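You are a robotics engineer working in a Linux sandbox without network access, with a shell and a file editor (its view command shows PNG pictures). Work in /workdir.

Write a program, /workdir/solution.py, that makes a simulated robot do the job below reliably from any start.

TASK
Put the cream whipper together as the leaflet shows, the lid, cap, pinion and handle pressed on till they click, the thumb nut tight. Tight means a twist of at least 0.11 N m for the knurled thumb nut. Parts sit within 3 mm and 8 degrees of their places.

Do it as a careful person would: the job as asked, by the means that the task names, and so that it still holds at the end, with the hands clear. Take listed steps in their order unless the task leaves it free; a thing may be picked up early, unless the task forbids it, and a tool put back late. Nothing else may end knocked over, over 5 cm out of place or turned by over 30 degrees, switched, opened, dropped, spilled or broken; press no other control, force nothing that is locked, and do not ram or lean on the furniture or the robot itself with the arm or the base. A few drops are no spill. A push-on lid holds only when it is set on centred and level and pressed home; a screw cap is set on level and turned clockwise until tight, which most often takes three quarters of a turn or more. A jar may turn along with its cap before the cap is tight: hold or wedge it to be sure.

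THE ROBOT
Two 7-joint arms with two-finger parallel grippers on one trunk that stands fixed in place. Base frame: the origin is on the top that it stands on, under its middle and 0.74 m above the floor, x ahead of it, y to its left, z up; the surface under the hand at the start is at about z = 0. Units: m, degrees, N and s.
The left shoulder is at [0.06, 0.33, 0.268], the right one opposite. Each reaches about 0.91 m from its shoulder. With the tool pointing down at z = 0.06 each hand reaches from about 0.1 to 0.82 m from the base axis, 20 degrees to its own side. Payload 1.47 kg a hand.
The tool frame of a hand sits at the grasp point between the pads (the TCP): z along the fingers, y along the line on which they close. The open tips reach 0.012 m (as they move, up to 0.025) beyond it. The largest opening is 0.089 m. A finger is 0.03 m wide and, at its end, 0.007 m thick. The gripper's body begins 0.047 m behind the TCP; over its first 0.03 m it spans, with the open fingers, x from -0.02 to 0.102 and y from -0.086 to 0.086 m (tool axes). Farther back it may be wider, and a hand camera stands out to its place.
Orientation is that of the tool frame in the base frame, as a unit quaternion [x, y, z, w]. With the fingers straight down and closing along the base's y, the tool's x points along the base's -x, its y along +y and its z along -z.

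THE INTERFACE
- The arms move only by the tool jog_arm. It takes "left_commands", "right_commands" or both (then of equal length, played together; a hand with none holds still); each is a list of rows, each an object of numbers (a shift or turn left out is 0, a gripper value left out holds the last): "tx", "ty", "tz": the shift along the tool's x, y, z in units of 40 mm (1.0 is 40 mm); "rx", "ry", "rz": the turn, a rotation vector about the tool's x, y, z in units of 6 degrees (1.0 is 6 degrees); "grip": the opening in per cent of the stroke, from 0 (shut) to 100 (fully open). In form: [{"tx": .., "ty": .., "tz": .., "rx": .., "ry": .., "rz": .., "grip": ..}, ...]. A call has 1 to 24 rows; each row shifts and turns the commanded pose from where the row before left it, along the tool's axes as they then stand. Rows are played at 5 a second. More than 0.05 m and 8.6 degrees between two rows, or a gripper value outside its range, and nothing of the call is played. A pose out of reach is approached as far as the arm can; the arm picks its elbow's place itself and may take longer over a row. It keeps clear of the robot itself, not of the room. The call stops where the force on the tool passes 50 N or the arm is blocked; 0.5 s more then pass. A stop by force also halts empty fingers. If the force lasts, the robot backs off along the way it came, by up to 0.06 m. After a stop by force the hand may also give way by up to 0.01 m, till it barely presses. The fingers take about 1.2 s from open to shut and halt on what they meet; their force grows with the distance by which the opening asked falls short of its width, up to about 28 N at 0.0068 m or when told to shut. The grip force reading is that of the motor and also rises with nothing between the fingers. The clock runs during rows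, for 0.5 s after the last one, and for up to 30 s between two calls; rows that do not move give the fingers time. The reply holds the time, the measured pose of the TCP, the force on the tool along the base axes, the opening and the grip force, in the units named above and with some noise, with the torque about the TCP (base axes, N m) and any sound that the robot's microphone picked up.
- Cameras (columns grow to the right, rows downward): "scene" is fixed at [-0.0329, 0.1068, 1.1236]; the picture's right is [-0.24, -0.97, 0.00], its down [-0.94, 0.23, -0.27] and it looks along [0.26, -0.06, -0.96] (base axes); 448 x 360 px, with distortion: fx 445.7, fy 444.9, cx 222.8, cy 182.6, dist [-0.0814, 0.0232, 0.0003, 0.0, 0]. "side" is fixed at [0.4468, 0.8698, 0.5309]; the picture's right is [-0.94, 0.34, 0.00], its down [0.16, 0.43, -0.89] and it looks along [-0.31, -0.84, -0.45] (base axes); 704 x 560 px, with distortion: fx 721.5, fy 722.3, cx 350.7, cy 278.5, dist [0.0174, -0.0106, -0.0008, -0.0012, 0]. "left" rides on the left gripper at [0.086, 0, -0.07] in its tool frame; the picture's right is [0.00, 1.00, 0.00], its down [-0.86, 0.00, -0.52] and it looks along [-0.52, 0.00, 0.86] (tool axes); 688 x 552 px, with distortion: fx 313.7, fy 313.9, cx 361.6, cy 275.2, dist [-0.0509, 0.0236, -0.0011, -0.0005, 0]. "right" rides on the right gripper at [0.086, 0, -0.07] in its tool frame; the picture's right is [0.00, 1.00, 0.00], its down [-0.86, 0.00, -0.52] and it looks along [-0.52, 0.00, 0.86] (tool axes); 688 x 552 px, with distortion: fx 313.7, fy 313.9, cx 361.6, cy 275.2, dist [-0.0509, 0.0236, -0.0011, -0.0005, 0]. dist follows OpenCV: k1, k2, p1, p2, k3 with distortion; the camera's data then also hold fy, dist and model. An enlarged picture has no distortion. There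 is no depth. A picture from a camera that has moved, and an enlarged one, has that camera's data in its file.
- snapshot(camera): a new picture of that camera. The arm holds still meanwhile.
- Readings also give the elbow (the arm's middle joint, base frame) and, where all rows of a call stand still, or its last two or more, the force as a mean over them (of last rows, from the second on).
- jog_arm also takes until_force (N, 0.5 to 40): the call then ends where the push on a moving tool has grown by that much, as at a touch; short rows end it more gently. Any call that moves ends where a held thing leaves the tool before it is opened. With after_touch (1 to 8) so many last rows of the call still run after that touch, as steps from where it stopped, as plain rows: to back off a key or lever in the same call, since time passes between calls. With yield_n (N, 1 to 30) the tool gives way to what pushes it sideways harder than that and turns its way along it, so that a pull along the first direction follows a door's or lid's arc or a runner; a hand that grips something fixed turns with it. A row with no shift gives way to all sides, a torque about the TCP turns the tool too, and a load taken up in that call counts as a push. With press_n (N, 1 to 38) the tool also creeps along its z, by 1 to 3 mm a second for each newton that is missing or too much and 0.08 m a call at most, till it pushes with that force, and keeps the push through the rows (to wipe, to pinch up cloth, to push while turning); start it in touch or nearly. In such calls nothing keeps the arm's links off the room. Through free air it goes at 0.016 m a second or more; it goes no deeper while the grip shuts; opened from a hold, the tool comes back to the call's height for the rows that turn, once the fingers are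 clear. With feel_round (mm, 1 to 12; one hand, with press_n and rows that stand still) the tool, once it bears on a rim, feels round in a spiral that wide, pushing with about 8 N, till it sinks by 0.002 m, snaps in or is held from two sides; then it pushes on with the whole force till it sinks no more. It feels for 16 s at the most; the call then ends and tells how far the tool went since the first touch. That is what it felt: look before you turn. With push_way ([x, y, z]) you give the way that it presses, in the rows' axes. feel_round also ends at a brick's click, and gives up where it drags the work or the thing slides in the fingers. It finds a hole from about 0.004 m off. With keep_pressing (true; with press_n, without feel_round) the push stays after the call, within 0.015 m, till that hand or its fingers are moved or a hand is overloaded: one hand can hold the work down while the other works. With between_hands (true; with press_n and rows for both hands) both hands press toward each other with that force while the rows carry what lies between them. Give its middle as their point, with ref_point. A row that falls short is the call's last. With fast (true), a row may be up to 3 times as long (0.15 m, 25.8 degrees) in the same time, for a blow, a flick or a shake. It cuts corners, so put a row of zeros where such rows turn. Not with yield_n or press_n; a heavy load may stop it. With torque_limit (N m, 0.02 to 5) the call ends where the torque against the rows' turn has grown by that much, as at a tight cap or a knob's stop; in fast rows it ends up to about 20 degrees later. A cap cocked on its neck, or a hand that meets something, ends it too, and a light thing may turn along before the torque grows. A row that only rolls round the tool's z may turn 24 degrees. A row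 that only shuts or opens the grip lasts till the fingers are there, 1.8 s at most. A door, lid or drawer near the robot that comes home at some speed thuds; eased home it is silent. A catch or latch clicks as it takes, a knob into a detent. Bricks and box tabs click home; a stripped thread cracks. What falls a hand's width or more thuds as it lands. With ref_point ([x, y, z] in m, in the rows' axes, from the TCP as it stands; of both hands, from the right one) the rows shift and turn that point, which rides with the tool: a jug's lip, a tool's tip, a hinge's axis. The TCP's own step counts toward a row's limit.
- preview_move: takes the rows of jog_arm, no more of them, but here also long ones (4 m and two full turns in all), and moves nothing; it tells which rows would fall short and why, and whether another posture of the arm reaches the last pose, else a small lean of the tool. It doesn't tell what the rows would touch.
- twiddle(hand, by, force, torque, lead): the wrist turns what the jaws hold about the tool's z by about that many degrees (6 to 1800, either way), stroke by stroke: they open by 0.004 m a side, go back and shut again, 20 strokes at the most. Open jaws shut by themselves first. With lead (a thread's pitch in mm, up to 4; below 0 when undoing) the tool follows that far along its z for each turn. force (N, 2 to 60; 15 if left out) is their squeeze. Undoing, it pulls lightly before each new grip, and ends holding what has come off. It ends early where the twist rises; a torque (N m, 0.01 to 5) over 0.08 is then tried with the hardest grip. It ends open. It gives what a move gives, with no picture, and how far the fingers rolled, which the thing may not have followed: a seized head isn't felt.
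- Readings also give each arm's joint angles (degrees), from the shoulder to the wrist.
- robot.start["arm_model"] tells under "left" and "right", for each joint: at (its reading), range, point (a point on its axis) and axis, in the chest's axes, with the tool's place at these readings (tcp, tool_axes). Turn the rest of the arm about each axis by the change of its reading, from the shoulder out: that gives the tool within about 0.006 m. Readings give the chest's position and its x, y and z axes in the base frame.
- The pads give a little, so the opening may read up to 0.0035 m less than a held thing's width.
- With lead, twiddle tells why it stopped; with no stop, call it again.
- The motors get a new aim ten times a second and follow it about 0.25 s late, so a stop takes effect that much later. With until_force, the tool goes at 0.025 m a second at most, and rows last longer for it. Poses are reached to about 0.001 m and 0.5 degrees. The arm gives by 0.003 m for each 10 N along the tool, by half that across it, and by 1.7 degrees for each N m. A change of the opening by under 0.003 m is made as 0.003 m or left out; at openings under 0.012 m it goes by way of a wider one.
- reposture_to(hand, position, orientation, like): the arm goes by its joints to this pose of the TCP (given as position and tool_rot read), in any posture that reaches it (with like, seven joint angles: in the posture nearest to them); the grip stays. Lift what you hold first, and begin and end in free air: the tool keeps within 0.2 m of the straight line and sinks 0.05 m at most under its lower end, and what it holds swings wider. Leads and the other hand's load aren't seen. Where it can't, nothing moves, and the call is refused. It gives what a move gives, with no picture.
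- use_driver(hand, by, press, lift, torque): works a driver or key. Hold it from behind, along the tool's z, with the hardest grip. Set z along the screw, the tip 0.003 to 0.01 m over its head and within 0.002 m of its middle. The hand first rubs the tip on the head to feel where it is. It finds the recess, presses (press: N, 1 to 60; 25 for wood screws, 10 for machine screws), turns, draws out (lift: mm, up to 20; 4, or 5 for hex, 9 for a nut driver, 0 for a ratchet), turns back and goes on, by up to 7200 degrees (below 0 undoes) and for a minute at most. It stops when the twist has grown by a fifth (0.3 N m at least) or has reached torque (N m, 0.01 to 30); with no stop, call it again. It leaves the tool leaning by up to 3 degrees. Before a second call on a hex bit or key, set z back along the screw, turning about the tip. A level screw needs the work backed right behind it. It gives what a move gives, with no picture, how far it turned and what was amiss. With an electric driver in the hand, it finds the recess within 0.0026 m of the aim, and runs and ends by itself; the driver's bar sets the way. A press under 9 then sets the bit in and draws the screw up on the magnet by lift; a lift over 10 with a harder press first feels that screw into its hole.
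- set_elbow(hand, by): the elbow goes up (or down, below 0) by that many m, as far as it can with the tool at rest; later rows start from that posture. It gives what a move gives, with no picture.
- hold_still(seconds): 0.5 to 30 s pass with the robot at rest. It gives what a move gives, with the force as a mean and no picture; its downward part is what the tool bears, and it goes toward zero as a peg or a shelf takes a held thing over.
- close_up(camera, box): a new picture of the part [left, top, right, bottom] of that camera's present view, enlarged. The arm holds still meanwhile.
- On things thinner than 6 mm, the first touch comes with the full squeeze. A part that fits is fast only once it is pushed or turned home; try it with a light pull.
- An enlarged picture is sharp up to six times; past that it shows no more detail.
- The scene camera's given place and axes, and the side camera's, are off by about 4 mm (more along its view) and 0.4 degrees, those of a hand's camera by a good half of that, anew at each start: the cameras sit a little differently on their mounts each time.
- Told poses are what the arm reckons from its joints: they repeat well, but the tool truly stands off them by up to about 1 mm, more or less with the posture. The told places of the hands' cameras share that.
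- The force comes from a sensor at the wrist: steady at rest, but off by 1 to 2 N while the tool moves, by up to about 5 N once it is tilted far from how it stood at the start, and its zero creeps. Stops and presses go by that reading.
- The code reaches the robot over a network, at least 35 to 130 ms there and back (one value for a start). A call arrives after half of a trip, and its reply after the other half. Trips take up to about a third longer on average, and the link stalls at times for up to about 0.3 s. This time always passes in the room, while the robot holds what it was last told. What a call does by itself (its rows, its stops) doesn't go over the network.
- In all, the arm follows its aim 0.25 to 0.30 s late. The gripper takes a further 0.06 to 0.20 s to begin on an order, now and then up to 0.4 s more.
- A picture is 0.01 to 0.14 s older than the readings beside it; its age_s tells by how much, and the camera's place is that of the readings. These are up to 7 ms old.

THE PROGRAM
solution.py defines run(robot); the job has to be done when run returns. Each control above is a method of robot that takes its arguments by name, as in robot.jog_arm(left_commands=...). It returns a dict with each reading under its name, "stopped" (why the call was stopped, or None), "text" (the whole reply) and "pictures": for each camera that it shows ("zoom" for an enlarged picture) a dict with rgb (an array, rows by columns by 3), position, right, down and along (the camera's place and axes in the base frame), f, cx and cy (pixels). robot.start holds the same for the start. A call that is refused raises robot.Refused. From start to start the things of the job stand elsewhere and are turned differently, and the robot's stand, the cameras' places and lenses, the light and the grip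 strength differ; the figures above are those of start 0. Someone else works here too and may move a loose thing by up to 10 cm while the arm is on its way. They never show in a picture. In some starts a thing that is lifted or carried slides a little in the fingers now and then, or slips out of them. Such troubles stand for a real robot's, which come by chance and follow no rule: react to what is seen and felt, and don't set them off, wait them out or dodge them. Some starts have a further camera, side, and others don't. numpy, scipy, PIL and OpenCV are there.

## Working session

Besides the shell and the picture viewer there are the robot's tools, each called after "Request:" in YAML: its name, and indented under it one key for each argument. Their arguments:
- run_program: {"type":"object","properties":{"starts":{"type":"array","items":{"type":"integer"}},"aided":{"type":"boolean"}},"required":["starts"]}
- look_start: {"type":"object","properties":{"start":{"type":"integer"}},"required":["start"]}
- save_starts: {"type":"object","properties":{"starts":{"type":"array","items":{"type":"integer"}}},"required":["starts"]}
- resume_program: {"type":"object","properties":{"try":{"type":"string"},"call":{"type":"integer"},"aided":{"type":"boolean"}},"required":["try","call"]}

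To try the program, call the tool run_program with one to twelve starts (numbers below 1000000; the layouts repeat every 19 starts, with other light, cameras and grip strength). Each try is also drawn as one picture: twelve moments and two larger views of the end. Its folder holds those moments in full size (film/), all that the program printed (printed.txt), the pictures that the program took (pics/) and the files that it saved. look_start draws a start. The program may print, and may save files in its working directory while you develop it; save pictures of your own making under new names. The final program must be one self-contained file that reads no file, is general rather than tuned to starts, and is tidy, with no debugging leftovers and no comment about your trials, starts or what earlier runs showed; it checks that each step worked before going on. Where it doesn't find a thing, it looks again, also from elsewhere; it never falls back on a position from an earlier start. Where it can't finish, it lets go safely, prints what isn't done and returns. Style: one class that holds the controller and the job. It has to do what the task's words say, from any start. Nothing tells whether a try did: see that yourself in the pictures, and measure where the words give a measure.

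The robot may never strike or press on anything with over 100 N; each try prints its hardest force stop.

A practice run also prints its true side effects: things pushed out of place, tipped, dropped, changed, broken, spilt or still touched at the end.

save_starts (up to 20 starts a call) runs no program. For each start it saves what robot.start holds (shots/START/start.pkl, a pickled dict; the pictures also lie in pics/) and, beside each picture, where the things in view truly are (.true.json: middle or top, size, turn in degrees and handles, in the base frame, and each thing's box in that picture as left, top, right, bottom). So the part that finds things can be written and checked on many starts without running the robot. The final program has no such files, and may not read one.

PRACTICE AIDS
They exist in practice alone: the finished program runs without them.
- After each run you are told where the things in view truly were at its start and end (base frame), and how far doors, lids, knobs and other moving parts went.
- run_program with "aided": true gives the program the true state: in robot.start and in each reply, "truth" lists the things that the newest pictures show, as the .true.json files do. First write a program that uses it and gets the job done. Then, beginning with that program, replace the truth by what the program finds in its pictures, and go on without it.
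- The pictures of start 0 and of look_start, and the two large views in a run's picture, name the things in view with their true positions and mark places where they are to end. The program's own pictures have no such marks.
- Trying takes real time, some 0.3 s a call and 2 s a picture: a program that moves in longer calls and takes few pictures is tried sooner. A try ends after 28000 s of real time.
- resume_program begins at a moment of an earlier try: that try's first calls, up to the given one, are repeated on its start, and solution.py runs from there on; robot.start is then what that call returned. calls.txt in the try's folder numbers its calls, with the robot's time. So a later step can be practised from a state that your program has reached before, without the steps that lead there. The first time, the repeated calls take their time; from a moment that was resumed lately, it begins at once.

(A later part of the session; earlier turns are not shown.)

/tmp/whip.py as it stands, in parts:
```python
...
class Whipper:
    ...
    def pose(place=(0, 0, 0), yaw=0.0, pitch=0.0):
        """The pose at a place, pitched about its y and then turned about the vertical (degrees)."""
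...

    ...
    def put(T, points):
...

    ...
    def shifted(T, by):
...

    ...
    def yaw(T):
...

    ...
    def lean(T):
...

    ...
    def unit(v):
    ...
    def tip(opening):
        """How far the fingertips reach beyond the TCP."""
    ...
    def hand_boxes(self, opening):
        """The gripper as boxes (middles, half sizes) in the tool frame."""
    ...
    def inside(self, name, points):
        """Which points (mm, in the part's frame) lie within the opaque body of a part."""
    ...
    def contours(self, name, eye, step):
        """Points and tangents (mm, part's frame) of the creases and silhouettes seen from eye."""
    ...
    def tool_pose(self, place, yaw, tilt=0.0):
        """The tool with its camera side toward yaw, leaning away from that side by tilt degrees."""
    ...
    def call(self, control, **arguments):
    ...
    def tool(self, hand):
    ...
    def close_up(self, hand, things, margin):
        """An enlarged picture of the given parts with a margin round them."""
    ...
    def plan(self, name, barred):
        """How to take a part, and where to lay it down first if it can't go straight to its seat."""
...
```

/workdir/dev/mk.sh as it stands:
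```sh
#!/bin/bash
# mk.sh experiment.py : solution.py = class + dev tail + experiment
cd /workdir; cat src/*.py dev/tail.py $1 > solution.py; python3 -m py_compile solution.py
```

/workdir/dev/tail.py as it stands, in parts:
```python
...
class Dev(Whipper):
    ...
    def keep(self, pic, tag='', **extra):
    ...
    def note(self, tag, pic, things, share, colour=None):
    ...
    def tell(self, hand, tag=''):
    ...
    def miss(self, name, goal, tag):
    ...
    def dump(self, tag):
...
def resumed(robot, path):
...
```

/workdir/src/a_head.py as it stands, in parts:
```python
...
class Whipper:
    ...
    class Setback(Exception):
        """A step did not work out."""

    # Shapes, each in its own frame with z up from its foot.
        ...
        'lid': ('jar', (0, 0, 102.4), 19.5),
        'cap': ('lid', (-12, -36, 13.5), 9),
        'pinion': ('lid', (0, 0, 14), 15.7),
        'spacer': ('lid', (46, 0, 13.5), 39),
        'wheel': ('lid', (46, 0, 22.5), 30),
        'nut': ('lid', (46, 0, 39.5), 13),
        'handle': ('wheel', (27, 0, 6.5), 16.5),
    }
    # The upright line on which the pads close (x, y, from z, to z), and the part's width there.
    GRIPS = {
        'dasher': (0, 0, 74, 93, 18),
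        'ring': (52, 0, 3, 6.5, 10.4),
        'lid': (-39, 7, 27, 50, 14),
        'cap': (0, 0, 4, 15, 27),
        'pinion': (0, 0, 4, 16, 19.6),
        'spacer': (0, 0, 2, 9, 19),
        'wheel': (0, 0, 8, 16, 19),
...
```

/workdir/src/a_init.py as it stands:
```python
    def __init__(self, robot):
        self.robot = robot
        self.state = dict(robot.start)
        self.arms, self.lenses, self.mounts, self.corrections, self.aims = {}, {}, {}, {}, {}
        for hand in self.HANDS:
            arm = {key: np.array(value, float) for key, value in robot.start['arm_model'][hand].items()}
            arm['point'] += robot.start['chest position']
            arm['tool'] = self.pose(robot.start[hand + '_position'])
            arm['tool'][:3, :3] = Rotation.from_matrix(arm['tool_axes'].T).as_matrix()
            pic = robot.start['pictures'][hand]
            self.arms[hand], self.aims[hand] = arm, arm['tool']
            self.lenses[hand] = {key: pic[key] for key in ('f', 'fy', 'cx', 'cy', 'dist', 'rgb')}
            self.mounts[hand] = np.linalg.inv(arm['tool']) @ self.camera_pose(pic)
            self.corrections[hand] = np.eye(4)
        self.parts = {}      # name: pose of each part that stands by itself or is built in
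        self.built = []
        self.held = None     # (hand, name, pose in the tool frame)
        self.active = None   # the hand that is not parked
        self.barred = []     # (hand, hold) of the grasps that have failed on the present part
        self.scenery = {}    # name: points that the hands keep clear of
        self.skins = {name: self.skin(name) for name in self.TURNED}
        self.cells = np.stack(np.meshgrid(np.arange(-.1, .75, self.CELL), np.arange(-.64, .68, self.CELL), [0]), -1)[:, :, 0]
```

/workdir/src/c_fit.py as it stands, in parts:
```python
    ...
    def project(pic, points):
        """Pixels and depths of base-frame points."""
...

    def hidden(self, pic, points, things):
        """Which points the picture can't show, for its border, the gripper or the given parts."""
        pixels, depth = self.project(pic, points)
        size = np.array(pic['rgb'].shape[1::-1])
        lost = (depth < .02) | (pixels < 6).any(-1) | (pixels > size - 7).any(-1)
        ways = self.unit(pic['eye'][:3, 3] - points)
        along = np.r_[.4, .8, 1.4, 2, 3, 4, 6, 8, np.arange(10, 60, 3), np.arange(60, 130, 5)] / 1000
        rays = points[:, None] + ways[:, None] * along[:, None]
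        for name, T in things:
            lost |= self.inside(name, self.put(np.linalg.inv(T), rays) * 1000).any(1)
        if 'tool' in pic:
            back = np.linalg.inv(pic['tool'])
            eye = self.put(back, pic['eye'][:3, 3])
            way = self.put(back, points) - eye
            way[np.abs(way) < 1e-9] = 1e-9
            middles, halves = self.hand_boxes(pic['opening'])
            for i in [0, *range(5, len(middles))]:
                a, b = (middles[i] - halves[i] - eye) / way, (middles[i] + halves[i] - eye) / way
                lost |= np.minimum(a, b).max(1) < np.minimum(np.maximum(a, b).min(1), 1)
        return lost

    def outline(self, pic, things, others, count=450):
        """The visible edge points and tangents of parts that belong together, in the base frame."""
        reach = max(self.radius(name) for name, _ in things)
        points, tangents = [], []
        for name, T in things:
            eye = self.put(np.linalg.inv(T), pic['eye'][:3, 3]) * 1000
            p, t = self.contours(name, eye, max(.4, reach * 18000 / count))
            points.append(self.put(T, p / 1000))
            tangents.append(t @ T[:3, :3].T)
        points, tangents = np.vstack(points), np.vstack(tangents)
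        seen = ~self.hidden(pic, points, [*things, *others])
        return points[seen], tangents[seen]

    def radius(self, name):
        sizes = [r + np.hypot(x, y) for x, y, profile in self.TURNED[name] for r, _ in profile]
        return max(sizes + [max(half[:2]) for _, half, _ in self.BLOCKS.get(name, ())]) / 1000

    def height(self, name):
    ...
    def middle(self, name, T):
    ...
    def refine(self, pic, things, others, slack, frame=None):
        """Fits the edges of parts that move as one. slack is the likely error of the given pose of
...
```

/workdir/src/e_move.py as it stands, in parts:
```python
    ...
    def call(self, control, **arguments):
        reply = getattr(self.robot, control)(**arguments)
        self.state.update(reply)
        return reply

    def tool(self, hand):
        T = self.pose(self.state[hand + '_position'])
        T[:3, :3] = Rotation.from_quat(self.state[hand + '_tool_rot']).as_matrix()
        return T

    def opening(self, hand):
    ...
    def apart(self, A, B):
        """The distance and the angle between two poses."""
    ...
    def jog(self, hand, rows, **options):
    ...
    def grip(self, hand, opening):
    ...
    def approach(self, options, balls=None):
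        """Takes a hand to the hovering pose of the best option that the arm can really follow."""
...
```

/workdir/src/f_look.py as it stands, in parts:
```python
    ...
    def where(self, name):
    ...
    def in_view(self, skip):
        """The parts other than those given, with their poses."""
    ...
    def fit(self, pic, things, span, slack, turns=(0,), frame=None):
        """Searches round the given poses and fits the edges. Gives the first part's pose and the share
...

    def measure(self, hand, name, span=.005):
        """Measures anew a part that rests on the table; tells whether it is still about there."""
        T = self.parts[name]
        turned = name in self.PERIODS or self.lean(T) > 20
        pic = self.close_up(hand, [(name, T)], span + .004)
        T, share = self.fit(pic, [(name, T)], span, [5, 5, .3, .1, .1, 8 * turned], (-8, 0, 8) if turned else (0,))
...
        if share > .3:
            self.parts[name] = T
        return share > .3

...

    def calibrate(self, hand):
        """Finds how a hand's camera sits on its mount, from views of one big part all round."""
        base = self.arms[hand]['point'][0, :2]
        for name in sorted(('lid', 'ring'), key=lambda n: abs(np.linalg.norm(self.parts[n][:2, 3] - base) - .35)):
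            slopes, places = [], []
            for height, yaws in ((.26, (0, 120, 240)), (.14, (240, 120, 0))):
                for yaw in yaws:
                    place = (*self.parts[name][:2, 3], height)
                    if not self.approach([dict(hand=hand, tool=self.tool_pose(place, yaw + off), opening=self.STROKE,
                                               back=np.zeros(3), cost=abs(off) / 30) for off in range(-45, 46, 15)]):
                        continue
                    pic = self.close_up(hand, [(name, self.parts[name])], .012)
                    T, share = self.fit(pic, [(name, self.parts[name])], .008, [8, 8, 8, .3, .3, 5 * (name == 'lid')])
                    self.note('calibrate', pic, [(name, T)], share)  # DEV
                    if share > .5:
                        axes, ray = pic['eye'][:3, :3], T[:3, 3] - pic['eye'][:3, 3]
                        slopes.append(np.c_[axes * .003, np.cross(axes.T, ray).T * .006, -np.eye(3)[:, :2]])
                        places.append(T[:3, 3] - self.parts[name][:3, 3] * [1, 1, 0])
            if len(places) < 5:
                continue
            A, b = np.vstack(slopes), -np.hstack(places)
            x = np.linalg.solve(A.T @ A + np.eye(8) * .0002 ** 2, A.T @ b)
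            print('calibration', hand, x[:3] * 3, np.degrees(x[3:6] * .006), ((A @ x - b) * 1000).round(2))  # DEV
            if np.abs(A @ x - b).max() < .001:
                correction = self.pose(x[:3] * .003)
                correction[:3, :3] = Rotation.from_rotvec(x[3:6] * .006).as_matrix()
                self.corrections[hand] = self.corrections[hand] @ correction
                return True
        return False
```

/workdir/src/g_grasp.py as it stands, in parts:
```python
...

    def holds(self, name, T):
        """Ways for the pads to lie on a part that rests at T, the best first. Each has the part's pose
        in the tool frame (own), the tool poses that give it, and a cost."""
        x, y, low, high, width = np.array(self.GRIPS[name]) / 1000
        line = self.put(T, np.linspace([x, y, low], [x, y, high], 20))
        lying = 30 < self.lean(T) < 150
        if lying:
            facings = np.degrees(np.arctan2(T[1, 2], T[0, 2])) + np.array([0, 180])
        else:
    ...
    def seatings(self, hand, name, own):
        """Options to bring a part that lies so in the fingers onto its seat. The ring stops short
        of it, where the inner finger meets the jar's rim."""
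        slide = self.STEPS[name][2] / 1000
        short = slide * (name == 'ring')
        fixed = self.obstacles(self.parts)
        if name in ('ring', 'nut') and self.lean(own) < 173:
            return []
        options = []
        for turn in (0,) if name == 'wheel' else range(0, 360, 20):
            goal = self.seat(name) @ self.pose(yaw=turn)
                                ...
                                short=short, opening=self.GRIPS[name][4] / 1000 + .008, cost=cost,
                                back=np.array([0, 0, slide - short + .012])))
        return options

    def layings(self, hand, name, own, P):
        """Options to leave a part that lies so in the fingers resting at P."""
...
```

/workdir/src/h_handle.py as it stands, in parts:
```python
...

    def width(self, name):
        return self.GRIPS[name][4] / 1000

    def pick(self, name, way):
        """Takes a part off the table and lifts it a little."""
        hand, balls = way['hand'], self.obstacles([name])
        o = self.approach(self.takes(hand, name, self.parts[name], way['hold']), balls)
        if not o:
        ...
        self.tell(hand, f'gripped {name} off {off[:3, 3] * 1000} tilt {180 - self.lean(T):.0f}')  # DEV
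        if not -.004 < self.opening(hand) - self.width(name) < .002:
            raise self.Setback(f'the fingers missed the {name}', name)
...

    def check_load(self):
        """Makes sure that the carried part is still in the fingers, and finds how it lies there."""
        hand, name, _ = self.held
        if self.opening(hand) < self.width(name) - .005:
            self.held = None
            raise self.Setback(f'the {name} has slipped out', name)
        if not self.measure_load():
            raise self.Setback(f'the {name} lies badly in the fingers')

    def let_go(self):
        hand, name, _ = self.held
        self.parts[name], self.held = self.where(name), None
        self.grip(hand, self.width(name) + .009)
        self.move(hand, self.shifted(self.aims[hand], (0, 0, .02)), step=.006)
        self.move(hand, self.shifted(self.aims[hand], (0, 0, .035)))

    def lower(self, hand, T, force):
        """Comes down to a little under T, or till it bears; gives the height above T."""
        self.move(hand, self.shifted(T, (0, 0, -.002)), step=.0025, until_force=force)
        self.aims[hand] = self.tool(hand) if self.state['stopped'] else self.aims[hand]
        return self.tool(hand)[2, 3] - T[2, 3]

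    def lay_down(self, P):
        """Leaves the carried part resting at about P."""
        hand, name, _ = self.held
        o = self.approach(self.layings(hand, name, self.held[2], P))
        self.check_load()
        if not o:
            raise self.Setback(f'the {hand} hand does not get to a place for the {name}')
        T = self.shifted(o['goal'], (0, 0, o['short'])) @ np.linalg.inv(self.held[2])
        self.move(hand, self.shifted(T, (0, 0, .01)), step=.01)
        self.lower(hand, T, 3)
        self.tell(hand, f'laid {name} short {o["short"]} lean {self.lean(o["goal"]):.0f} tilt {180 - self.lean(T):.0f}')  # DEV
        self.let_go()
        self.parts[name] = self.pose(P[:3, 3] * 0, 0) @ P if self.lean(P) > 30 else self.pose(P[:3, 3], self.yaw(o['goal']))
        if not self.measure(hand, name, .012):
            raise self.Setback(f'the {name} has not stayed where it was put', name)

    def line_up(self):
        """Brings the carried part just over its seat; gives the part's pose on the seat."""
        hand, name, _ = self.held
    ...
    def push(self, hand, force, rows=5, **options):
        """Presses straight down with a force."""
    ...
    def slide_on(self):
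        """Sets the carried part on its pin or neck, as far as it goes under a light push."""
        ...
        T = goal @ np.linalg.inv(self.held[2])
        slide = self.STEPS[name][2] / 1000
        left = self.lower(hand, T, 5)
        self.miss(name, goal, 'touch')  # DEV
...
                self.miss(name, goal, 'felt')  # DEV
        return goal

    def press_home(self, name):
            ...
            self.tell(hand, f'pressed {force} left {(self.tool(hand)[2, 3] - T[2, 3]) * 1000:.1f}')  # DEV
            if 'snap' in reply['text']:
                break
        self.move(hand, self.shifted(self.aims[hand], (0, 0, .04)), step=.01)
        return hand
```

```bash
cd /workdir && d=$(ls -d runs/* | tail -1); cat $d/log.txt | cut -c1-250; tail -1 $d/calls.txt
```

```text
== dump pinion call 184
k037_measure_pinion share 0.66 at [227.05 244.27   9.88] lean 90.0 yaw 98.0
  gripped pinion off [ 0.19  0.11 -0.04] tilt 55 l t 297.0 F [-0.4, 0.0, -0.1] M [-0.04, -0.02, 0.03] w 0.0196
k038_load_pinion share 0.68 at [222.82 267.67  37.1 ] lean 90.1 yaw 97.5 own [-3.41 -0.62 27.92] change [ 0.11 -0.62  0.3 ] rot [-0.47  0.06  0.  ]
k039_load_pinion share 0.72 at [ 437.   -143.01   44.45] lean 14.9 yaw 60.2 own [-3.43 -0.61 28.06] change [-0.03  0.01  0.13] rot [-0.19  0.76  0.  ]
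   > 204 jog_arm 312.1 ['stopped in row 5 (left hand): touch']
  laid pinion short 0.0023840484311597526 lean 14 tilt 22 l t 312.1 F [0.0, 0.1, 0.5] M [-0.07, -0.02, -0.01] w 0.0196
k040_measure_pinion share 0.62 at [ 436.54 -144.31   -0.28] lean 0.0 yaw 60.3
k041_measure_pinion share 0.61 at [ 436.17 -144.13   -0.59] lean 0.0 yaw 60.3
  gripped pinion off [-0.23  0.13  0.09] tilt 20 l t 329.2 F [-0.1, 0.7, 0.0] M [-0.08, -0.01, -0.01] w 0.0196
k042_load_pinion share 0.74 at [ 431.36 -152.47   38.09] lean 0.8 yaw 59.7 own [ 9.96 -0.69 29.2 ] change [-1.18 -0.69 -0.04] rot [ 0.96 -0.07  0.  ]
k043_load_pinion share 0.74 at [282.47  -7.96 144.5 ] lean 0.2 yaw 136.4 own [ 9.96 -0.71 29.21] change [ 0.   -0.03  0.01] rot [0.07 0.   0.  ]
k044_whipper_lid share 0.71 at [284.33  -6.88 102.39] lean 0.0 yaw -44.7
  lined up pinion miss [-0.01  0.07 19.44] aim-off [-0.13  0.04  0.24] tilt 20 l t 341.4 F [-0.2, 0.4, -0.5] M [-0.06, -0.04, 0.01] w 0.0196
   > 228 jog_arm 343.1 ['stopped in row 6 (left hand): touch']
  touch pinion miss [ 0.11  0.24 12.74] aim-off [0. 0. 0.] tilt 20 l t 343.1 F [-0.1, 0.2, -0.4] M [-0.02, -0.03, 0.0] w 0.0196
   > 229 jog_arm 360.9 ['the left tool went since the first touch: [0.0019, -0.001, -0.0001]']
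  felt pinion miss [ 2.6  -1.05  1.04] aim-off [0. 0. 0.] tilt 20 l t 360.9 F [-2.1, 3.9, 5.6] M [0.05, 0.03, 0.01] w 0.0196
k046_seated_pinion share 0.66 at [284.77  -8.74 117.77] lean 0.2 yaw 135.3
  seated off [ 0.44 -1.87  1.38]
   > 240 jog_arm 375.1 ['stopped in row 15 (left hand): touch']
   rests at 2.0085685773965913
  pressed 8 left 1.8 l t 377.1 F [-1.1, 2.3, 9.0] M [0.0, -0.02, 0.01] w 0.0
   > 242 jog_arm 379.2 ['heard: snap']
  pressed 16 left 0.8 l t 379.2 F [-1.0, 3.0, 15.7] M [0.06, 0.01, 0.01] w 0.0
{'stopped': None, 't': 379.2, 'heard': 'snap'}
== dump spacer call 243
k047_measure_spacer share 0.94 at [ 492.86 -295.44   -0.07] lean 0.0 yaw -62.0
  gripped spacer off [-0.31 -0.57 -0.31] tilt 0 r t 399.1 F [-0.4, 0.3, 0.3] M [-0.05, -0.05, 0.01] w 0.0188
k048_load_spacer share 0.84 at [ 493.22 -294.73   39.87] lean 0.1 yaw -62.3 own [-0.16 -0.03 27.04] change [ 0.15 -0.03 -0.03] rot [-0.1  -0.17  0.  ]
k049_load_spacer share 0.90 at [317.53 -39.61 166.31] lean 0.2 yaw -164.5 own [-0.15 -0.02 27.03] change [ 0.01  0.01 -0.01] rot [-0.06  0.   -0.  ]
k050_whipper_lid share 0.69 at [285.21  -8.38 102.29] lean 0.0 yaw -43.8
  lined up spacer miss [-0.12  0.17 42.29] aim-off [-0.1   0.27 -0.21] tilt 0 r t 411.4 F [-0.1, 0.6, 0.7] M [-0.09, -0.02, 0.0] w 0.0183
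   > 264 jog_arm 413.7 ['stopped in row 9 (right hand): touch']
  touch spacer miss [-0.02  0.47 25.89] aim-off [0. 0. 0.] tilt 0 r t 413.7 F [-0.8, -0.1, 1.1] M [-0.06, -0.04, 0.01] w 0.0183
   > 265 jog_arm 417.3 ['the right tool went since the first touch: [-0.0006, -0.0008, -0.0256]', 'stopped in row 5 (right hand): it sank and bears again, or is held from two sides; the commanded pose is now the measured one']
  felt spacer miss [-0.26 -0.08  0.19] aim-off [0. 0. 0.] tilt 1 r t 417.3 F [-0.1, 0.1, 1.1] M [-0.08, 0.01, 0.01] w 0.0183
k052_seated_spacer share 0.93 at [318.64 -40.31 116.11] lean 0.3 yaw -163.8
  seated off [ 0.26 -0.07  0.33]
== dump wheel call 270
k053_measure_wheel share 0.67 at [ 367.14 -367.2     0.36] lean 0.0 yaw 160.1
  gripped wheel off [ 0.11 -0.78 -0.54] tilt 0 r t 434.8 F [0.1, 0.5, 0.4] M [-0.17, 0.01, 0.01] w 0.0188
k054_load_wheel share 0.72 at [ 366.98 -366.56   40.95] lean 0.3 yaw 160.1 own [ 0.14 -0.1  32.48] change [ 0.02 -0.1  -0.36] rot [ 0.07 -0.19 -0.01]
k055_load_wheel share 0.72 at [318.38 -41.38 165.94] lean 0.2 yaw -43.9 own [ 0.15 -0.09 32.47] change [ 0.01  0.   -0.01] rot [ 0.02  0.01 -0.  ]
k056_whipper_lid share 0.57 at [284.42  -9.65 102.74] lean 0.0 yaw -45.6
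  lined up wheel miss [-0.44 -0.01 32.73] aim-off [-0.49 -0.01 -0.77] tilt 0 r t 449.8 F [-0.1, 0.3, -0.9] M [-0.05, -0.01, 0.01] w 0.0188
   > 290 jog_arm 452.2 ['stopped in row 9 (right hand): touch']
  touch wheel miss [ 0.6   1.04 17.53] aim-off [0. 0. 0.] tilt 0 r t 452.2 F [1.1, 2.0, 0.2] M [-0.05, -0.02, 0.01] w 0.0188
   > 291 jog_arm 470.8 ['the right tool went since the first touch: [-0.0026, 0.0001, -0.001]']
  felt wheel miss [-2.04  0.22 -0.17] aim-off [0. 0. 0.] tilt 1 r t 470.8 F [2.9, -2.9, 7.5] M [-0.2, -0.09, 0.0] w 0.0188
k058_seated_wheel share 0.61 at [315.3  -43.21 125.99] lean 0.1 yaw -46.4
  seated off [-1.3  -0.67  0.79]
== dump end call 296
296 475.2 s close_up
```

```bash
cd /workdir && python3 - <<'E'
s=open('src/h_handle.py').read()
s=s.replace("""        if name not in ('ring', 'nut') and left > .004:
            self.push(hand, 10, feel_round=2.5)
            self.miss(name, goal, 'felt')  # DEV
""","""        if name not in ('ring', 'nut') and left > .0025:
            self.push(hand, 7, 14, yield_n=1)
            self.miss(name, goal, 'pushed')  # DEV
            if self.tool(hand)[2, 3] - T[2, 3] > .004:
                self.push(hand, 9, feel_round=2.5)
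                self.miss(name, goal, 'felt')  # DEV
""")
s=s.replace("if 'snap' in reply['text']:\n                print({k: v for k, v in reply.items() if not k.startswith(('left', 'right', 'text', 'truth', 'pictures', 'chest'))})  # DEV\n","if 'snap' in reply['text']:\n")
open('src/h_handle.py','w').write(s)
E
cat > dev/e12.py <<'E'
def run(robot):
    w = resumed(robot, '019_start8/state_spacer')
    w.aims['left'] = w.tool('left')
    for name in list(w.STEPS)[5:8]:
        w.dump(name)
        while True:
            way, P = w.plan(name, w.barred)
            w.pick(name, way)
            if P is None: break
            w.lay_down(P)
        goal = w.slide_on(); hand = w.held[0]
        if name == 'nut':
            w.dump('onstud')
            for i in range(6):
                r = w.call('twiddle', hand=hand, by=1080, lead=1.0, torque=.14, force=20)
                w.miss(name, goal, 'twiddled')
                w.keep(w.close_up(hand, [(name, w.where(name))], .012), 'twiddled')
                print([ (t['centre'], t['yaw']) for t in w.state['truth'] if t['name'].endswith(('nut', 'lid'))])
                if r['stopped']: break
            break
        w.let_go()
        pic = w.close_up(hand, [(name, goal)], .012)
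        P, share = w.fit(pic, [(name, goal)], .004, [1, 1, 5, 3, 3, 5 * (name in w.PERIODS)])
        w.note('seated', pic, [(name, P)], share); print('  seated off', (P - goal)[:3, 3] * 1000)
        w.parts[name] = goal
        w.built.append(name)
    w.dump('end')
E
dev/mk.sh dev/e12.py
```

```text
(no output)
```

Request:
resume_program:
  try: "019_start8"
  call: 243
  aided: true

```text
start 8: the program ran to its end; ended at 526 s after 75 calls; force stops 0; side effects: none; picture: runs/020_start8/film.png
truly, at the start (base frame, m): whipper jar middle [0.284, -0.006, 0.055], turned -44.0 degrees; wooden dasher middle [0.398, 0.198, 0.062], turned -161.0 degrees; rubber sealing ring middle [0.45, 0.383, 0.004], turned -99.0 degrees; black spacer middle [0.492, -0.295, 0.005], turned -62.0 degrees; crank wheel middle [0.367, -0.367, 0.012], turned 160.0 degrees; whipper lid middle [0.333, -0.195, 0.028], turned -14.0 degrees; strainer cap middle [0.485, -0.028, 0.009], turned 151.0 degrees; brass pinion middle [0.225, 0.259, 0.01], turned 97.0 degrees; knurled thumb nut middle [0.208, -0.186, 0.008], turned 2.0 degrees; crank handle middle [0.247, 0.155, 0.009], turned 133.0 degrees; whipper leaflet middle [0.66, 0.184, 0.133], turned -93.0 degrees
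truly, at the end (base frame, m): whipper jar middle [0.292, -0.007, 0.055], turned -51.0 degrees; wooden dasher middle [0.292, -0.007, 0.071], turned 111.0 degrees; rubber sealing ring middle [0.292, -0.007, 0.098], turned -51.0 degrees; black spacer middle [0.321, -0.043, 0.121], turned -9.0 degrees; crank wheel middle [0.321, -0.043, 0.137], turned -40.0 degrees; whipper lid middle [0.292, -0.007, 0.13], turned -51.0 degrees; strainer cap middle [0.257, -0.02, 0.125], turned 50.0 degrees; brass pinion middle [0.292, -0.007, 0.131], turned -51.0 degrees; knurled thumb nut middle [0.25, 0.149, 0.008], turned 29.0 degrees; crank handle middle [0.166, 0.245, 0.009], turned 164.0 degrees; whipper leaflet middle [0.66, 0.184, 0.133], turned -93.0 degrees
```

```bash
cd /workdir && d=$(ls -d runs/* | tail -1); cat $d/log.txt | grep -v "_load_\|_measure_" | cut -c1-330; tail -1 $d/calls.txt
```

```text
== dump spacer call 243
  gripped spacer off [-0.44 -0.25 -0.56] tilt 0 r t 399.0 F [-0.3, 0.2, 0.2] M [-0.03, -0.04, 0.0] w 0.0188
k050_whipper_lid share 0.66 at [284.97  -7.9  102.45] lean 0.1 yaw -43.6
  lined up spacer miss [-0.17  0.37 42.16] aim-off [-0.08  0.34 -0.34] tilt 0 r t 409.6 F [-0.3, 0.4, 0.4] M [-0.06, -0.04, 0.01] w 0.0188
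   > 264 jog_arm 411.9 ['stopped in row 9 (right hand): touch']
  touch spacer miss [ 0.23  0.37 26.16] aim-off [0. 0. 0.] tilt 0 r t 411.9 F [-0.3, 0.0, 0.8] M [-0.05, 0.0, 0.01] w 0.0188
  pushed spacer miss [-0.37 -0.63  2.16] aim-off [0. 0. 0.] tilt 0 r t 415.4 F [0.1, 0.9, 0.6] M [-0.07, -0.07, 0.01] w 0.0188
k051_seated_spacer share 0.93 at [318.   -40.36 115.92] lean 0.3 yaw -3.6
  seated off [-0.26 -0.73 -0.07]
== dump wheel call 269
  gripped wheel off [-0.13 -0.25  0.09] tilt 0 r t 432.3 F [-0.1, 0.5, 0.6] M [-0.07, -0.05, 0.0] w 0.0188
k055_whipper_lid share 0.56 at [284.09  -9.12 102.01] lean 0.1 yaw -39.3
  lined up wheel miss [-0.15  0.21 33.2 ] aim-off [-0.09  0.24 -0.3 ] tilt 0 r t 447.3 F [-0.2, 0.1, -1.1] M [-0.02, -0.02, 0.0] w 0.0188
   > 289 jog_arm 448.7 ['stopped in row 4 (right hand): touch']
  touch wheel miss [-0.25  0.41 30.3 ] aim-off [0. 0. 0.] tilt 0 r t 448.7 F [-1.5, -0.3, -0.1] M [-0.1, -0.07, 0.01] w 0.0188
  pushed wheel miss [-1.75 -1.49  5.5 ] aim-off [0. 0. 0.] tilt 0 r t 452.2 F [-0.3, 0.6, -0.9] M [-0.09, -0.05, 0.01] w 0.0188
   > 291 jog_arm 469.6 ['the right tool went since the first touch: [0.0022, -0.0037, -0.0008]']
  felt wheel miss [ 0.98 -4.52  0.7 ] aim-off [0. 0. 0.] tilt 0 r t 469.6 F [4.7, 2.0, 5.8] M [-0.08, -0.1, 0.0] w 0.0188
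k056_seated_wheel share 0.64 at [321.3  -43.46 125.67] lean 0.1 yaw -39.7
  seated off [ 1.6  -5.23  1.15]
== dump nut call 295
  gripped nut off [ 0.1  -0.04  0.  ] tilt 0 l t 492.8 F [-0.7, 0.2, -0.2] M [0.0, -0.09, 0.01] w 0.0248
k060_whipper_lid share 0.29 at [290.73  -7.44 102.09] lean 0.0 yaw -42.9
  lined up nut miss [ 0.63  0.32 15.91] aim-off [ 0.75  0.34 -0.59] tilt 0 l t 503.6 F [0.2, 0.3, -0.2] M [-0.05, 0.03, 0.0] w 0.0248
   > 316 jog_arm 505.0 ['stopped in row 4 (left hand): touch']
  touch nut miss [-0.17 -0.38 13.91] aim-off [0. 0. 0.] tilt 0 l t 505.0 F [-0.4, 0.3, 0.2] M [0.01, -0.03, 0.01] w 0.0248
== dump onstud call 316
   > 317 twiddle 526.1 ['heard: thud, thud', 'fingers rolled: 160.0', 'strokes: 2', 'stopped: the grip shut on nothing']
  twiddled nut miss [-0.33  0.05 10.41] aim-off [-0.2  0.2 -3.5] tilt 0 l t 526.1 F [-0.2, 0.5, 0.0] M [-0.08, -0.04, 0.01] w 0.0
[([0.292, -0.007, 0.13], -51.0), ([0.25, 0.149, 0.008], 29.0)]
== dump end call 318
318 526.2 s close_up
```

```bash
cd /workdir && python3 dev/ov.py v/a.png 3 .8 runs/020_start8/k0{50,54,55,56,59,60}*.png
```

```text
(no output)
```

View /workdir/v/a.png

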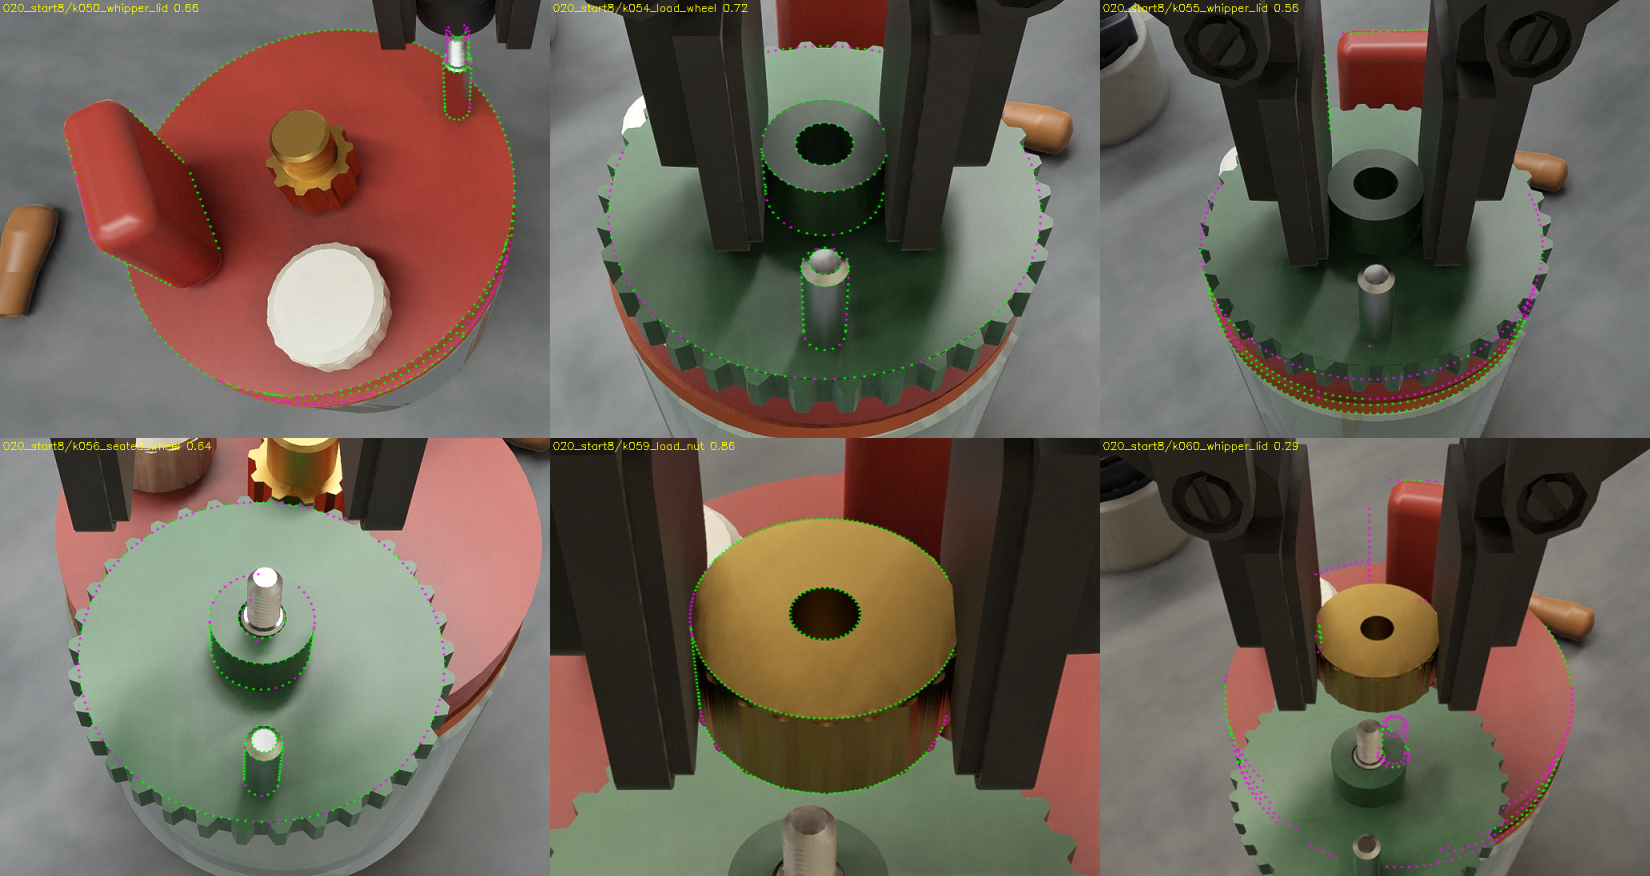

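```bash
cd /workdir && python3 - <<'E'
s=open('src/c_fit.py').read()
a=s.index("    def hidden(")
b=s.index("    def radius(")
s=s[:a]+'''    def hidden(self, pic, points, things):
        """Which points the picture can't show, for its border, the gripper or the given parts."""
        pixels, depth = self.project(pic, points)
        size = np.array(pic['rgb'].shape[1::-1])
        lost = (depth < .02) | (pixels < 6).any(-1) | (pixels > size - 7).any(-1)
        if 'tool' in pic:
            back = np.linalg.inv(pic['tool'])
            eye = self.put(back, pic['eye'][:3, 3])
            way = self.put(back, points) - eye
            way[np.abs(way) < 1e-9] = 1e-9
            middles, halves = self.hand_boxes(pic['opening'])
            for i in [0, *range(5, len(middles))]:
                a, b = (middles[i] - halves[i] - eye) / way, (middles[i] + halves[i] - eye) / way
                lost |= np.minimum(a, b).max(1) < np.minimum(np.maximum(a, b).min(1), 1)
        ways = self.unit(pic['eye'][:3, 3] - points)
        along = np.r_[.4, .8, 1.4, 2, 3, 4, 6, 8, np.arange(10, 60, 3), np.arange(60, 130, 5)] / 1000
        for name, T in things:
            aside = np.linalg.norm(np.cross(self.middle(name, T) - points, ways), axis=1)
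            near = ~lost & (aside < np.hypot(self.radius(name), self.height(name) / 2))
            rays = points[near, None] + ways[near, None] * along[:, None]
            lost[near] = self.inside(name, self.put(np.linalg.inv(T), rays) * 1000).any(1)
        return lost

    def outline(self, pic, things, others, count=450):
        """The visible edge points and tangents of parts that belong together, in the base frame."""
        view = 300 * max(self.project(pic, self.middle(*things[0]))[1], .05) / pic['f']
        reach = min(view, max(self.radius(name) for name, _ in things))
        points, tangents = [], []
        for name, T in things:
            eye = self.put(np.linalg.inv(T), pic['eye'][:3, 3]) * 1000
            p, t = self.contours(name, eye, max(.4, reach * 18000 / count))
            points.append(self.put(T, p / 1000))
            tangents.append(t @ T[:3, :3].T)
        points, tangents = np.vstack(points), np.vstack(tangents)
        seen = ~self.hidden(pic, points, [*things, *others])
        return points[seen], tangents[seen]

'''+s[b:]
open('src/c_fit.py','w').write(s)

s=open('src/f_look.py').read()
a=s.index("    def measure(")
b=s.index("    def calibrate(")
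s=s[:a]+'''    def measure(self, hand, name, span):
        """Measures anew a part that rests by itself; tells whether it is still about there."""
        T = self.parts[name]
        turned = name in self.PERIODS or self.lean(T) > 20
        pic = self.close_up(hand, [(name, T)], span + .004)
        T, share = self.fit(pic, [(name, T)], span, [5, 5, .4, .1, .1, 8 * turned], (-9, 0, 9) if turned else (0,))
        self.note('measure', pic, [(name, T)], share)  # DEV
        if share > .45:
            self.parts[name] = T
        return share > .45

    def whipper(self):
        """The built-in parts that show from outside; the first carries the others."""
        inner = ('jar', 'dasher') if 'lid' in self.built else ('dasher',)
        return [(name, self.parts[name]) for name in sorted(self.built, key=lambda n: n != 'lid') if name not in inner]

    def shift_whipper(self, T):
        move = T @ np.linalg.inv(self.whipper()[0][1])
        self.parts.update({name: move @ self.parts[name] for name in self.built})

    def measure_whipper(self, hand, span=.008):
        """Measures anew the parts that are put together so far, as one thing."""
        things = self.whipper()
        turns = (0,) if 'lid' not in self.built else range(-12, 13, 4) if span < .05 else range(0, 360, 10)
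        pic = self.close_up(hand, things, span)
        T, share = self.fit(pic, things, span, [5, 5, .7, .2, .2, 6 * (len(turns) > 1)], turns)
        self.note('whipper', pic, [(n, T @ np.linalg.inv(things[0][1]) @ P) for n, P in things], share)  # DEV
        if share > .38:
            self.shift_whipper(T)
        return share > .38

    def measure_pin(self, hand, name):
        """Takes a close look at what a part goes on, and corrects the whipper's place by that."""
        seat, things = self.seat(name), self.whipper()
        pic = self.close_up(hand, [(name, seat), (name, self.shifted(seat, (0, 0, self.slide(name) / 2)))], .004)
        T, share = self.refine(pic, things, self.in_view([n for n, _ in things]), [1, 1, .3, 0, 0, 0])
        self.note('pin', pic, [(n, T @ np.linalg.inv(things[0][1]) @ P) for n, P in things], share)  # DEV
        print('      pin moved', (T - things[0][1])[:3, 3] * 1000)  # DEV
        if share > .45:
            self.shift_whipper(T)

    def measure_load(self):
        """Measures how the carried part lies in the fingers; tells whether it was made out."""
        hand, name, own = self.held
        pic = self.close_up(hand, [(name, self.where(name))], .01)
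        slack = [2, 1, 2, 1, 4, 1.5 * (name in self.PERIODS)]
        T, share = self.fit(pic, [(name, pic['tool'] @ own)], .006, slack, frame=pic['tool'][:3, :3])
        self.note('load', pic, [(name, T)], share)  # DEV
        if share > .45:
            self.held = hand, name, np.linalg.inv(pic['tool']) @ T
        return share > .45

'''+s[b:]
open('src/f_look.py','w').write(s)

s=open('src/g_grasp.py').read()
s=s.replace("        slide = self.STEPS[name][2] / 1000\n        short = slide * (name == 'ring')\n","        short = self.slide(name) * (name == 'ring')\n")
s=s.replace("back=np.array([0, 0, slide - short + .012])","back=np.array([0, 0, self.slide(name) - short + (.085 if name == 'wheel' else .05)])")
s=s.replace("self.GRIPS[name][4] / 1000","self.width(name)")
s=s.replace("    def holds(self","""    def width(self, name):
        return self.GRIPS[name][4] / 1000

    def slide(self, name):
        return self.STEPS[name][2] / 1000

    def holds(self""")
open('src/g_grasp.py','w').write(s)

s=open('src/e_move.py').read()
s=s.replace("""        self.state.update(reply)
        return reply
""","""        self.state.update(reply)
        self.clicked |= 'snap' in reply.get('heard', '') or 'click' in reply.get('heard', '')
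        if self.held and self.opening(self.held[0]) < self.width(self.held[1]) - .005:
            hand, name, _ = self.held
            self.parts[name], self.held, self.aims[hand] = self.where(name), None, self.tool(hand)
            raise self.Setback(f'the {name} has slipped out of the fingers', name)
        return reply
""")
open('src/e_move.py','w').write(s)
s=open('src/a_init.py').read()
s=s.replace("        self.scenery = {}","        self.clicked = False\n        self.scenery = {}")
open('src/a_init.py','w').write(s)
s=open('src/a_head.py').read()
s=s.replace('''        """A step did not work out."""
''','''        """A step did not work out; lost names a part that has to be looked for."""

        def __init__(self, what, lost=None):
            super().__init__(what)
            self.lost = lost
''')
s=s.replace("    # The upright line on which","    CLICKS = ('lid', 'cap', 'pinion', 'handle')\n    # The upright line on which")
open('src/a_head.py','w').write(s)

s=open('src/h_handle.py').read()
a=s.index("    def width(")
b=s.index("    def pick(")
s=s[:a]+s[b:]
a=s.index("    def check_load(")
s=s[:a]+'''    def check_load(self):
        if not self.measure_load():
            raise self.Setback(f'the {self.held[1]} lies badly in the fingers')

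    def rise(self, hand, by, step=.035):
        self.move(hand, self.shifted(self.aims[hand], (0, 0, by)), step)

    def let_go(self):
        hand, name, _ = self.held
        self.parts[name], self.held = self.where(name), None
        self.grip(hand, self.width(name) + .009)
        self.rise(hand, .02, .006)
        self.rise(hand, .04)

    def lower(self, hand, T, force):
        """Comes down to a little under T, or till it bears; gives the height above T."""
        self.move(hand, self.shifted(T, (0, 0, -.002)), step=.0025, until_force=force)
        return self.tool(hand)[2, 3] - T[2, 3]

    def push(self, hand, force, rows=7, **options):
        """Presses straight down with a force; gives how far the tool sank."""
        before = self.tool(hand)
        self.jog(hand, [{}] * rows, press_n=force, push_way=(-before[2, :3]).tolist(), **options)
        self.aims[hand] = self.tool(hand)
        return before[2, 3] - self.tool(hand)[2, 3]

    def lay_down(self, P):
        """Leaves the carried part resting at about P."""
        hand, name, _ = self.held
        o = self.approach(self.layings(hand, name, self.held[2], P))
        if not o:
            raise self.Setback(f'the {hand} hand does not get to a place for the {name}')
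        self.check_load()
        T = self.shifted(o['goal'], (0, 0, o['short'])) @ np.linalg.inv(self.held[2])
        self.move(hand, self.shifted(T, (0, 0, .01)), step=.01)
        self.lower(hand, T, 3)
        self.tell(hand, f'laid {name} short {o["short"]:.4f} lean {self.lean(o["goal"]):.0f} tilt {180 - self.lean(T):.0f}')  # DEV
        self.let_go()
        self.parts[name] = P if self.lean(P) > 30 else self.pose(P[:3, 3], self.yaw(o['goal']))
        if not self.measure(hand, name, .012):
            raise self.Setback(f'the {name} has not stayed where it was put', name)

    # ------------------------------------------------------------------ putting a part in its place

    def line_up(self):
        """Brings the carried part just over its pin; gives the pose that it will have on its seat."""
        hand, name, _ = self.held
        for _ in range(3):
            o = self.approach(self.seatings(hand, name, self.held[2]))
            if not o:
                raise self.Setback(f'the {hand} hand does not get the {name} to its place')
            self.check_load()
            if not self.measure_whipper(hand):
                raise self.Setback('the jar is not where it was', 'jar')

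            def over(gap):
                goal = self.seat(name) @ self.pose(yaw=o['turn'])
                return self.shifted(goal, (0, 0, self.slide(name) + gap)) @ np.linalg.inv(self.held[2])

            way, angle = self.apart(over(o['short'] - self.slide(name)), o['tool'])
            if way < .008 and angle < 7 and self.move(hand, over(.014), step=.015):
                self.check_load()
                if name != 'wheel':
                    self.measure_pin(hand, name)
                self.move(hand, over(.0035), step=.004)
                self.miss(name, self.seat(name), 'lined up')  # DEV
                return self.seat(name) @ self.pose(yaw=o['turn'])
        raise self.Setback(f'the {name} does not stay put in the fingers')

    def slide_on(self):
        """Sets the carried part on its pin or neck, as far as it goes under a light push."""
        hand, name, _ = self.held
        goal = self.line_up()
        T = goal @ np.linalg.inv(self.held[2])
        left = self.lower(hand, T, 5)
        self.miss(name, goal, 'touch')  # DEV
        if name in ('ring', 'nut'):
            return goal
        felt = False
        for _ in range(8):
            if left < .0025:
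                return goal
            sunk = self.push(hand, 7, 10, yield_n=1.5)
            self.miss(name, goal, 'pushed')  # DEV
            if sunk < .0005 and left > .004 and not felt:
                sunk, felt = self.push(hand, 9, feel_round=2.5), True
                self.miss(name, goal, 'felt')  # DEV
            left = self.tool(hand)[2, 3] - T[2, 3]
            if sunk < .0005:
                break
        if left > .004:
            raise self.Setback(f'the {name} does not go on')
        return goal

    def press_home(self, name):
        """Presses a part down with the fingertips, harder and harder, till it clicks."""
        opening = .016 if name == 'lid' else 0
        top = self.put(self.seat(name), [0, 0, .0135 if name == 'lid' else self.height(name)])
        o = self.approach([dict(hand=hand, tool=self.tool_pose(top + [0, 0, self.tip(opening) + .003], yaw),
                                opening=opening, back=np.array([0, 0, .03]), cost=2 * (hand != self.active))
                           for hand in self.HANDS for yaw in range(0, 360, 20)])
        if not o:
            raise self.Setback(f'no hand gets over the {name}')
        hand, T = o['hand'], self.shifted(o['tool'], (0, 0, -.003))
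        self.move(hand, self.shifted(T, (0, 0, .012)), step=.01)
        self.lower(hand, T, 3)
        for force in (8, 14, 20, 26, 32, 38):
            if not self.clicked:
                self.push(hand, force, yield_n=2)
                self.tell(hand, f'pressed {force} left {(self.tool(hand)[2, 3] - T[2, 3]) * 1000:.1f}')  # DEV
        self.rise(hand, .02, .005)
        self.aims[hand] = self.tool(hand)
        self.rise(hand, .03)
        if not self.clicked:
            raise self.Setback(f'the {name} has not clicked')

    def check_seated(self, name):
        """Measures the whipper and the part on it; raises a setback unless the part is in its place."""
        hand = self.active
        own = np.linalg.inv(self.seat(name)) @ self.parts[name]
        if not self.measure_whipper(hand):
            raise self.Setback('the jar is not where it was', 'jar')
        goal = self.parts[name] = self.seat(name) @ self.pose(yaw=self.yaw(own))
        pic = self.close_up(hand, [(name, goal)], .012)
        T, share = self.fit(pic, [(name, goal)], .003, [1, 1, 4, 2, 2, 5 * (name in self.PERIODS)])
        self.note('seated', pic, [(name, T)], share)  # DEV
        print('  seated off', (T - goal)[:3, 3] * 1000, 'yaw', self.yaw(np.linalg.inv(self.seat(name)) @ T))  # DEV
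        if share < .4:
            raise self.Setback(f'the {name} is not seen in its place', name)
        self.parts[name] = self.pose(goal[:3, 3], self.yaw(T))
        return self.apart(T, goal)[0] < .0025 and self.lean(T) < 4
'''
open('src/h_handle.py','w').write(s)
E
cat > dev/e12.py <<'E'
def run(robot):
    w = resumed(robot, '019_start8/state_spacer'); w.clicked = False
    w.aims['left'] = w.tool('left')
    for name in list(w.STEPS)[5:8]:
        w.dump(name)
        while True:
            way, P = w.plan(name, w.barred)
            w.pick(name, way)
            if P is None: break
            w.lay_down(P)
        goal = w.slide_on(); hand = w.held[0]
        if name == 'nut':
            w.dump('onstud')
            for i in range(6):
                r = w.call('twiddle', hand=hand, by=1080, lead=1.0, torque=.14, force=20)
                w.miss(name, goal, 'twiddled')
                w.keep(w.close_up(hand, [(name, w.where(name))], .012), 'twiddled')
                print([ (t['centre'], t['yaw']) for t in w.state['truth'] if t['name'].endswith(('nut', 'lid'))])
                if r['stopped']: break
            break
        w.let_go()
        print(w.check_seated(name))
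        w.built.append(name)
    w.dump('end')
E
dev/mk.sh dev/e12.py; git add -A src dev >/dev/null; git commit -qm wip
```

```text
bash: git: command not found
bash: git: command not found
```

Request:
resume_program:
  try: "019_start8"
  call: 243
  aided: true

```text
start 8: the program ran to its end; ended at 656 s after 87 calls; force stops 0; side effects: none; picture: runs/021_start8/film.png
truly, at the start (base frame, m): whipper jar middle [0.284, -0.006, 0.055], turned -44.0 degrees; wooden dasher middle [0.398, 0.198, 0.062], turned -161.0 degrees; rubber sealing ring middle [0.45, 0.383, 0.004], turned -99.0 degrees; black spacer middle [0.492, -0.295, 0.005], turned -62.0 degrees; crank wheel middle [0.367, -0.367, 0.012], turned 160.0 degrees; whipper lid middle [0.333, -0.195, 0.028], turned -14.0 degrees; strainer cap middle [0.485, -0.028, 0.009], turned 151.0 degrees; brass pinion middle [0.225, 0.259, 0.01], turned 97.0 degrees; knurled thumb nut middle [0.208, -0.186, 0.008], turned 2.0 degrees; crank handle middle [0.247, 0.155, 0.009], turned 133.0 degrees; whipper leaflet middle [0.66, 0.184, 0.133], turned -93.0 degrees
truly, at the end (base frame, m): whipper jar middle [0.285, -0.008, 0.055], turned -44.0 degrees; wooden dasher middle [0.285, -0.008, 0.071], turned 117.0 degrees; rubber sealing ring middle [0.285, -0.009, 0.098], turned -44.0 degrees; black spacer middle [0.319, -0.04, 0.121], turned -3.0 degrees; crank wheel middle [0.319, -0.04, 0.137], turned -44.0 degrees; whipper lid middle [0.285, -0.008, 0.13], turned -44.0 degrees; strainer cap middle [0.252, -0.026, 0.125], turned 57.0 degrees; brass pinion middle [0.285, -0.008, 0.131], turned -44.0 degrees; knurled thumb nut middle [0.318, -0.04, 0.151], turned 168.0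 degrees; crank handle middle [0.247, 0.155, 0.009], turned 133.0 degrees; whipper leaflet middle [0.66, 0.184, 0.133], turned -93.0 degrees
```

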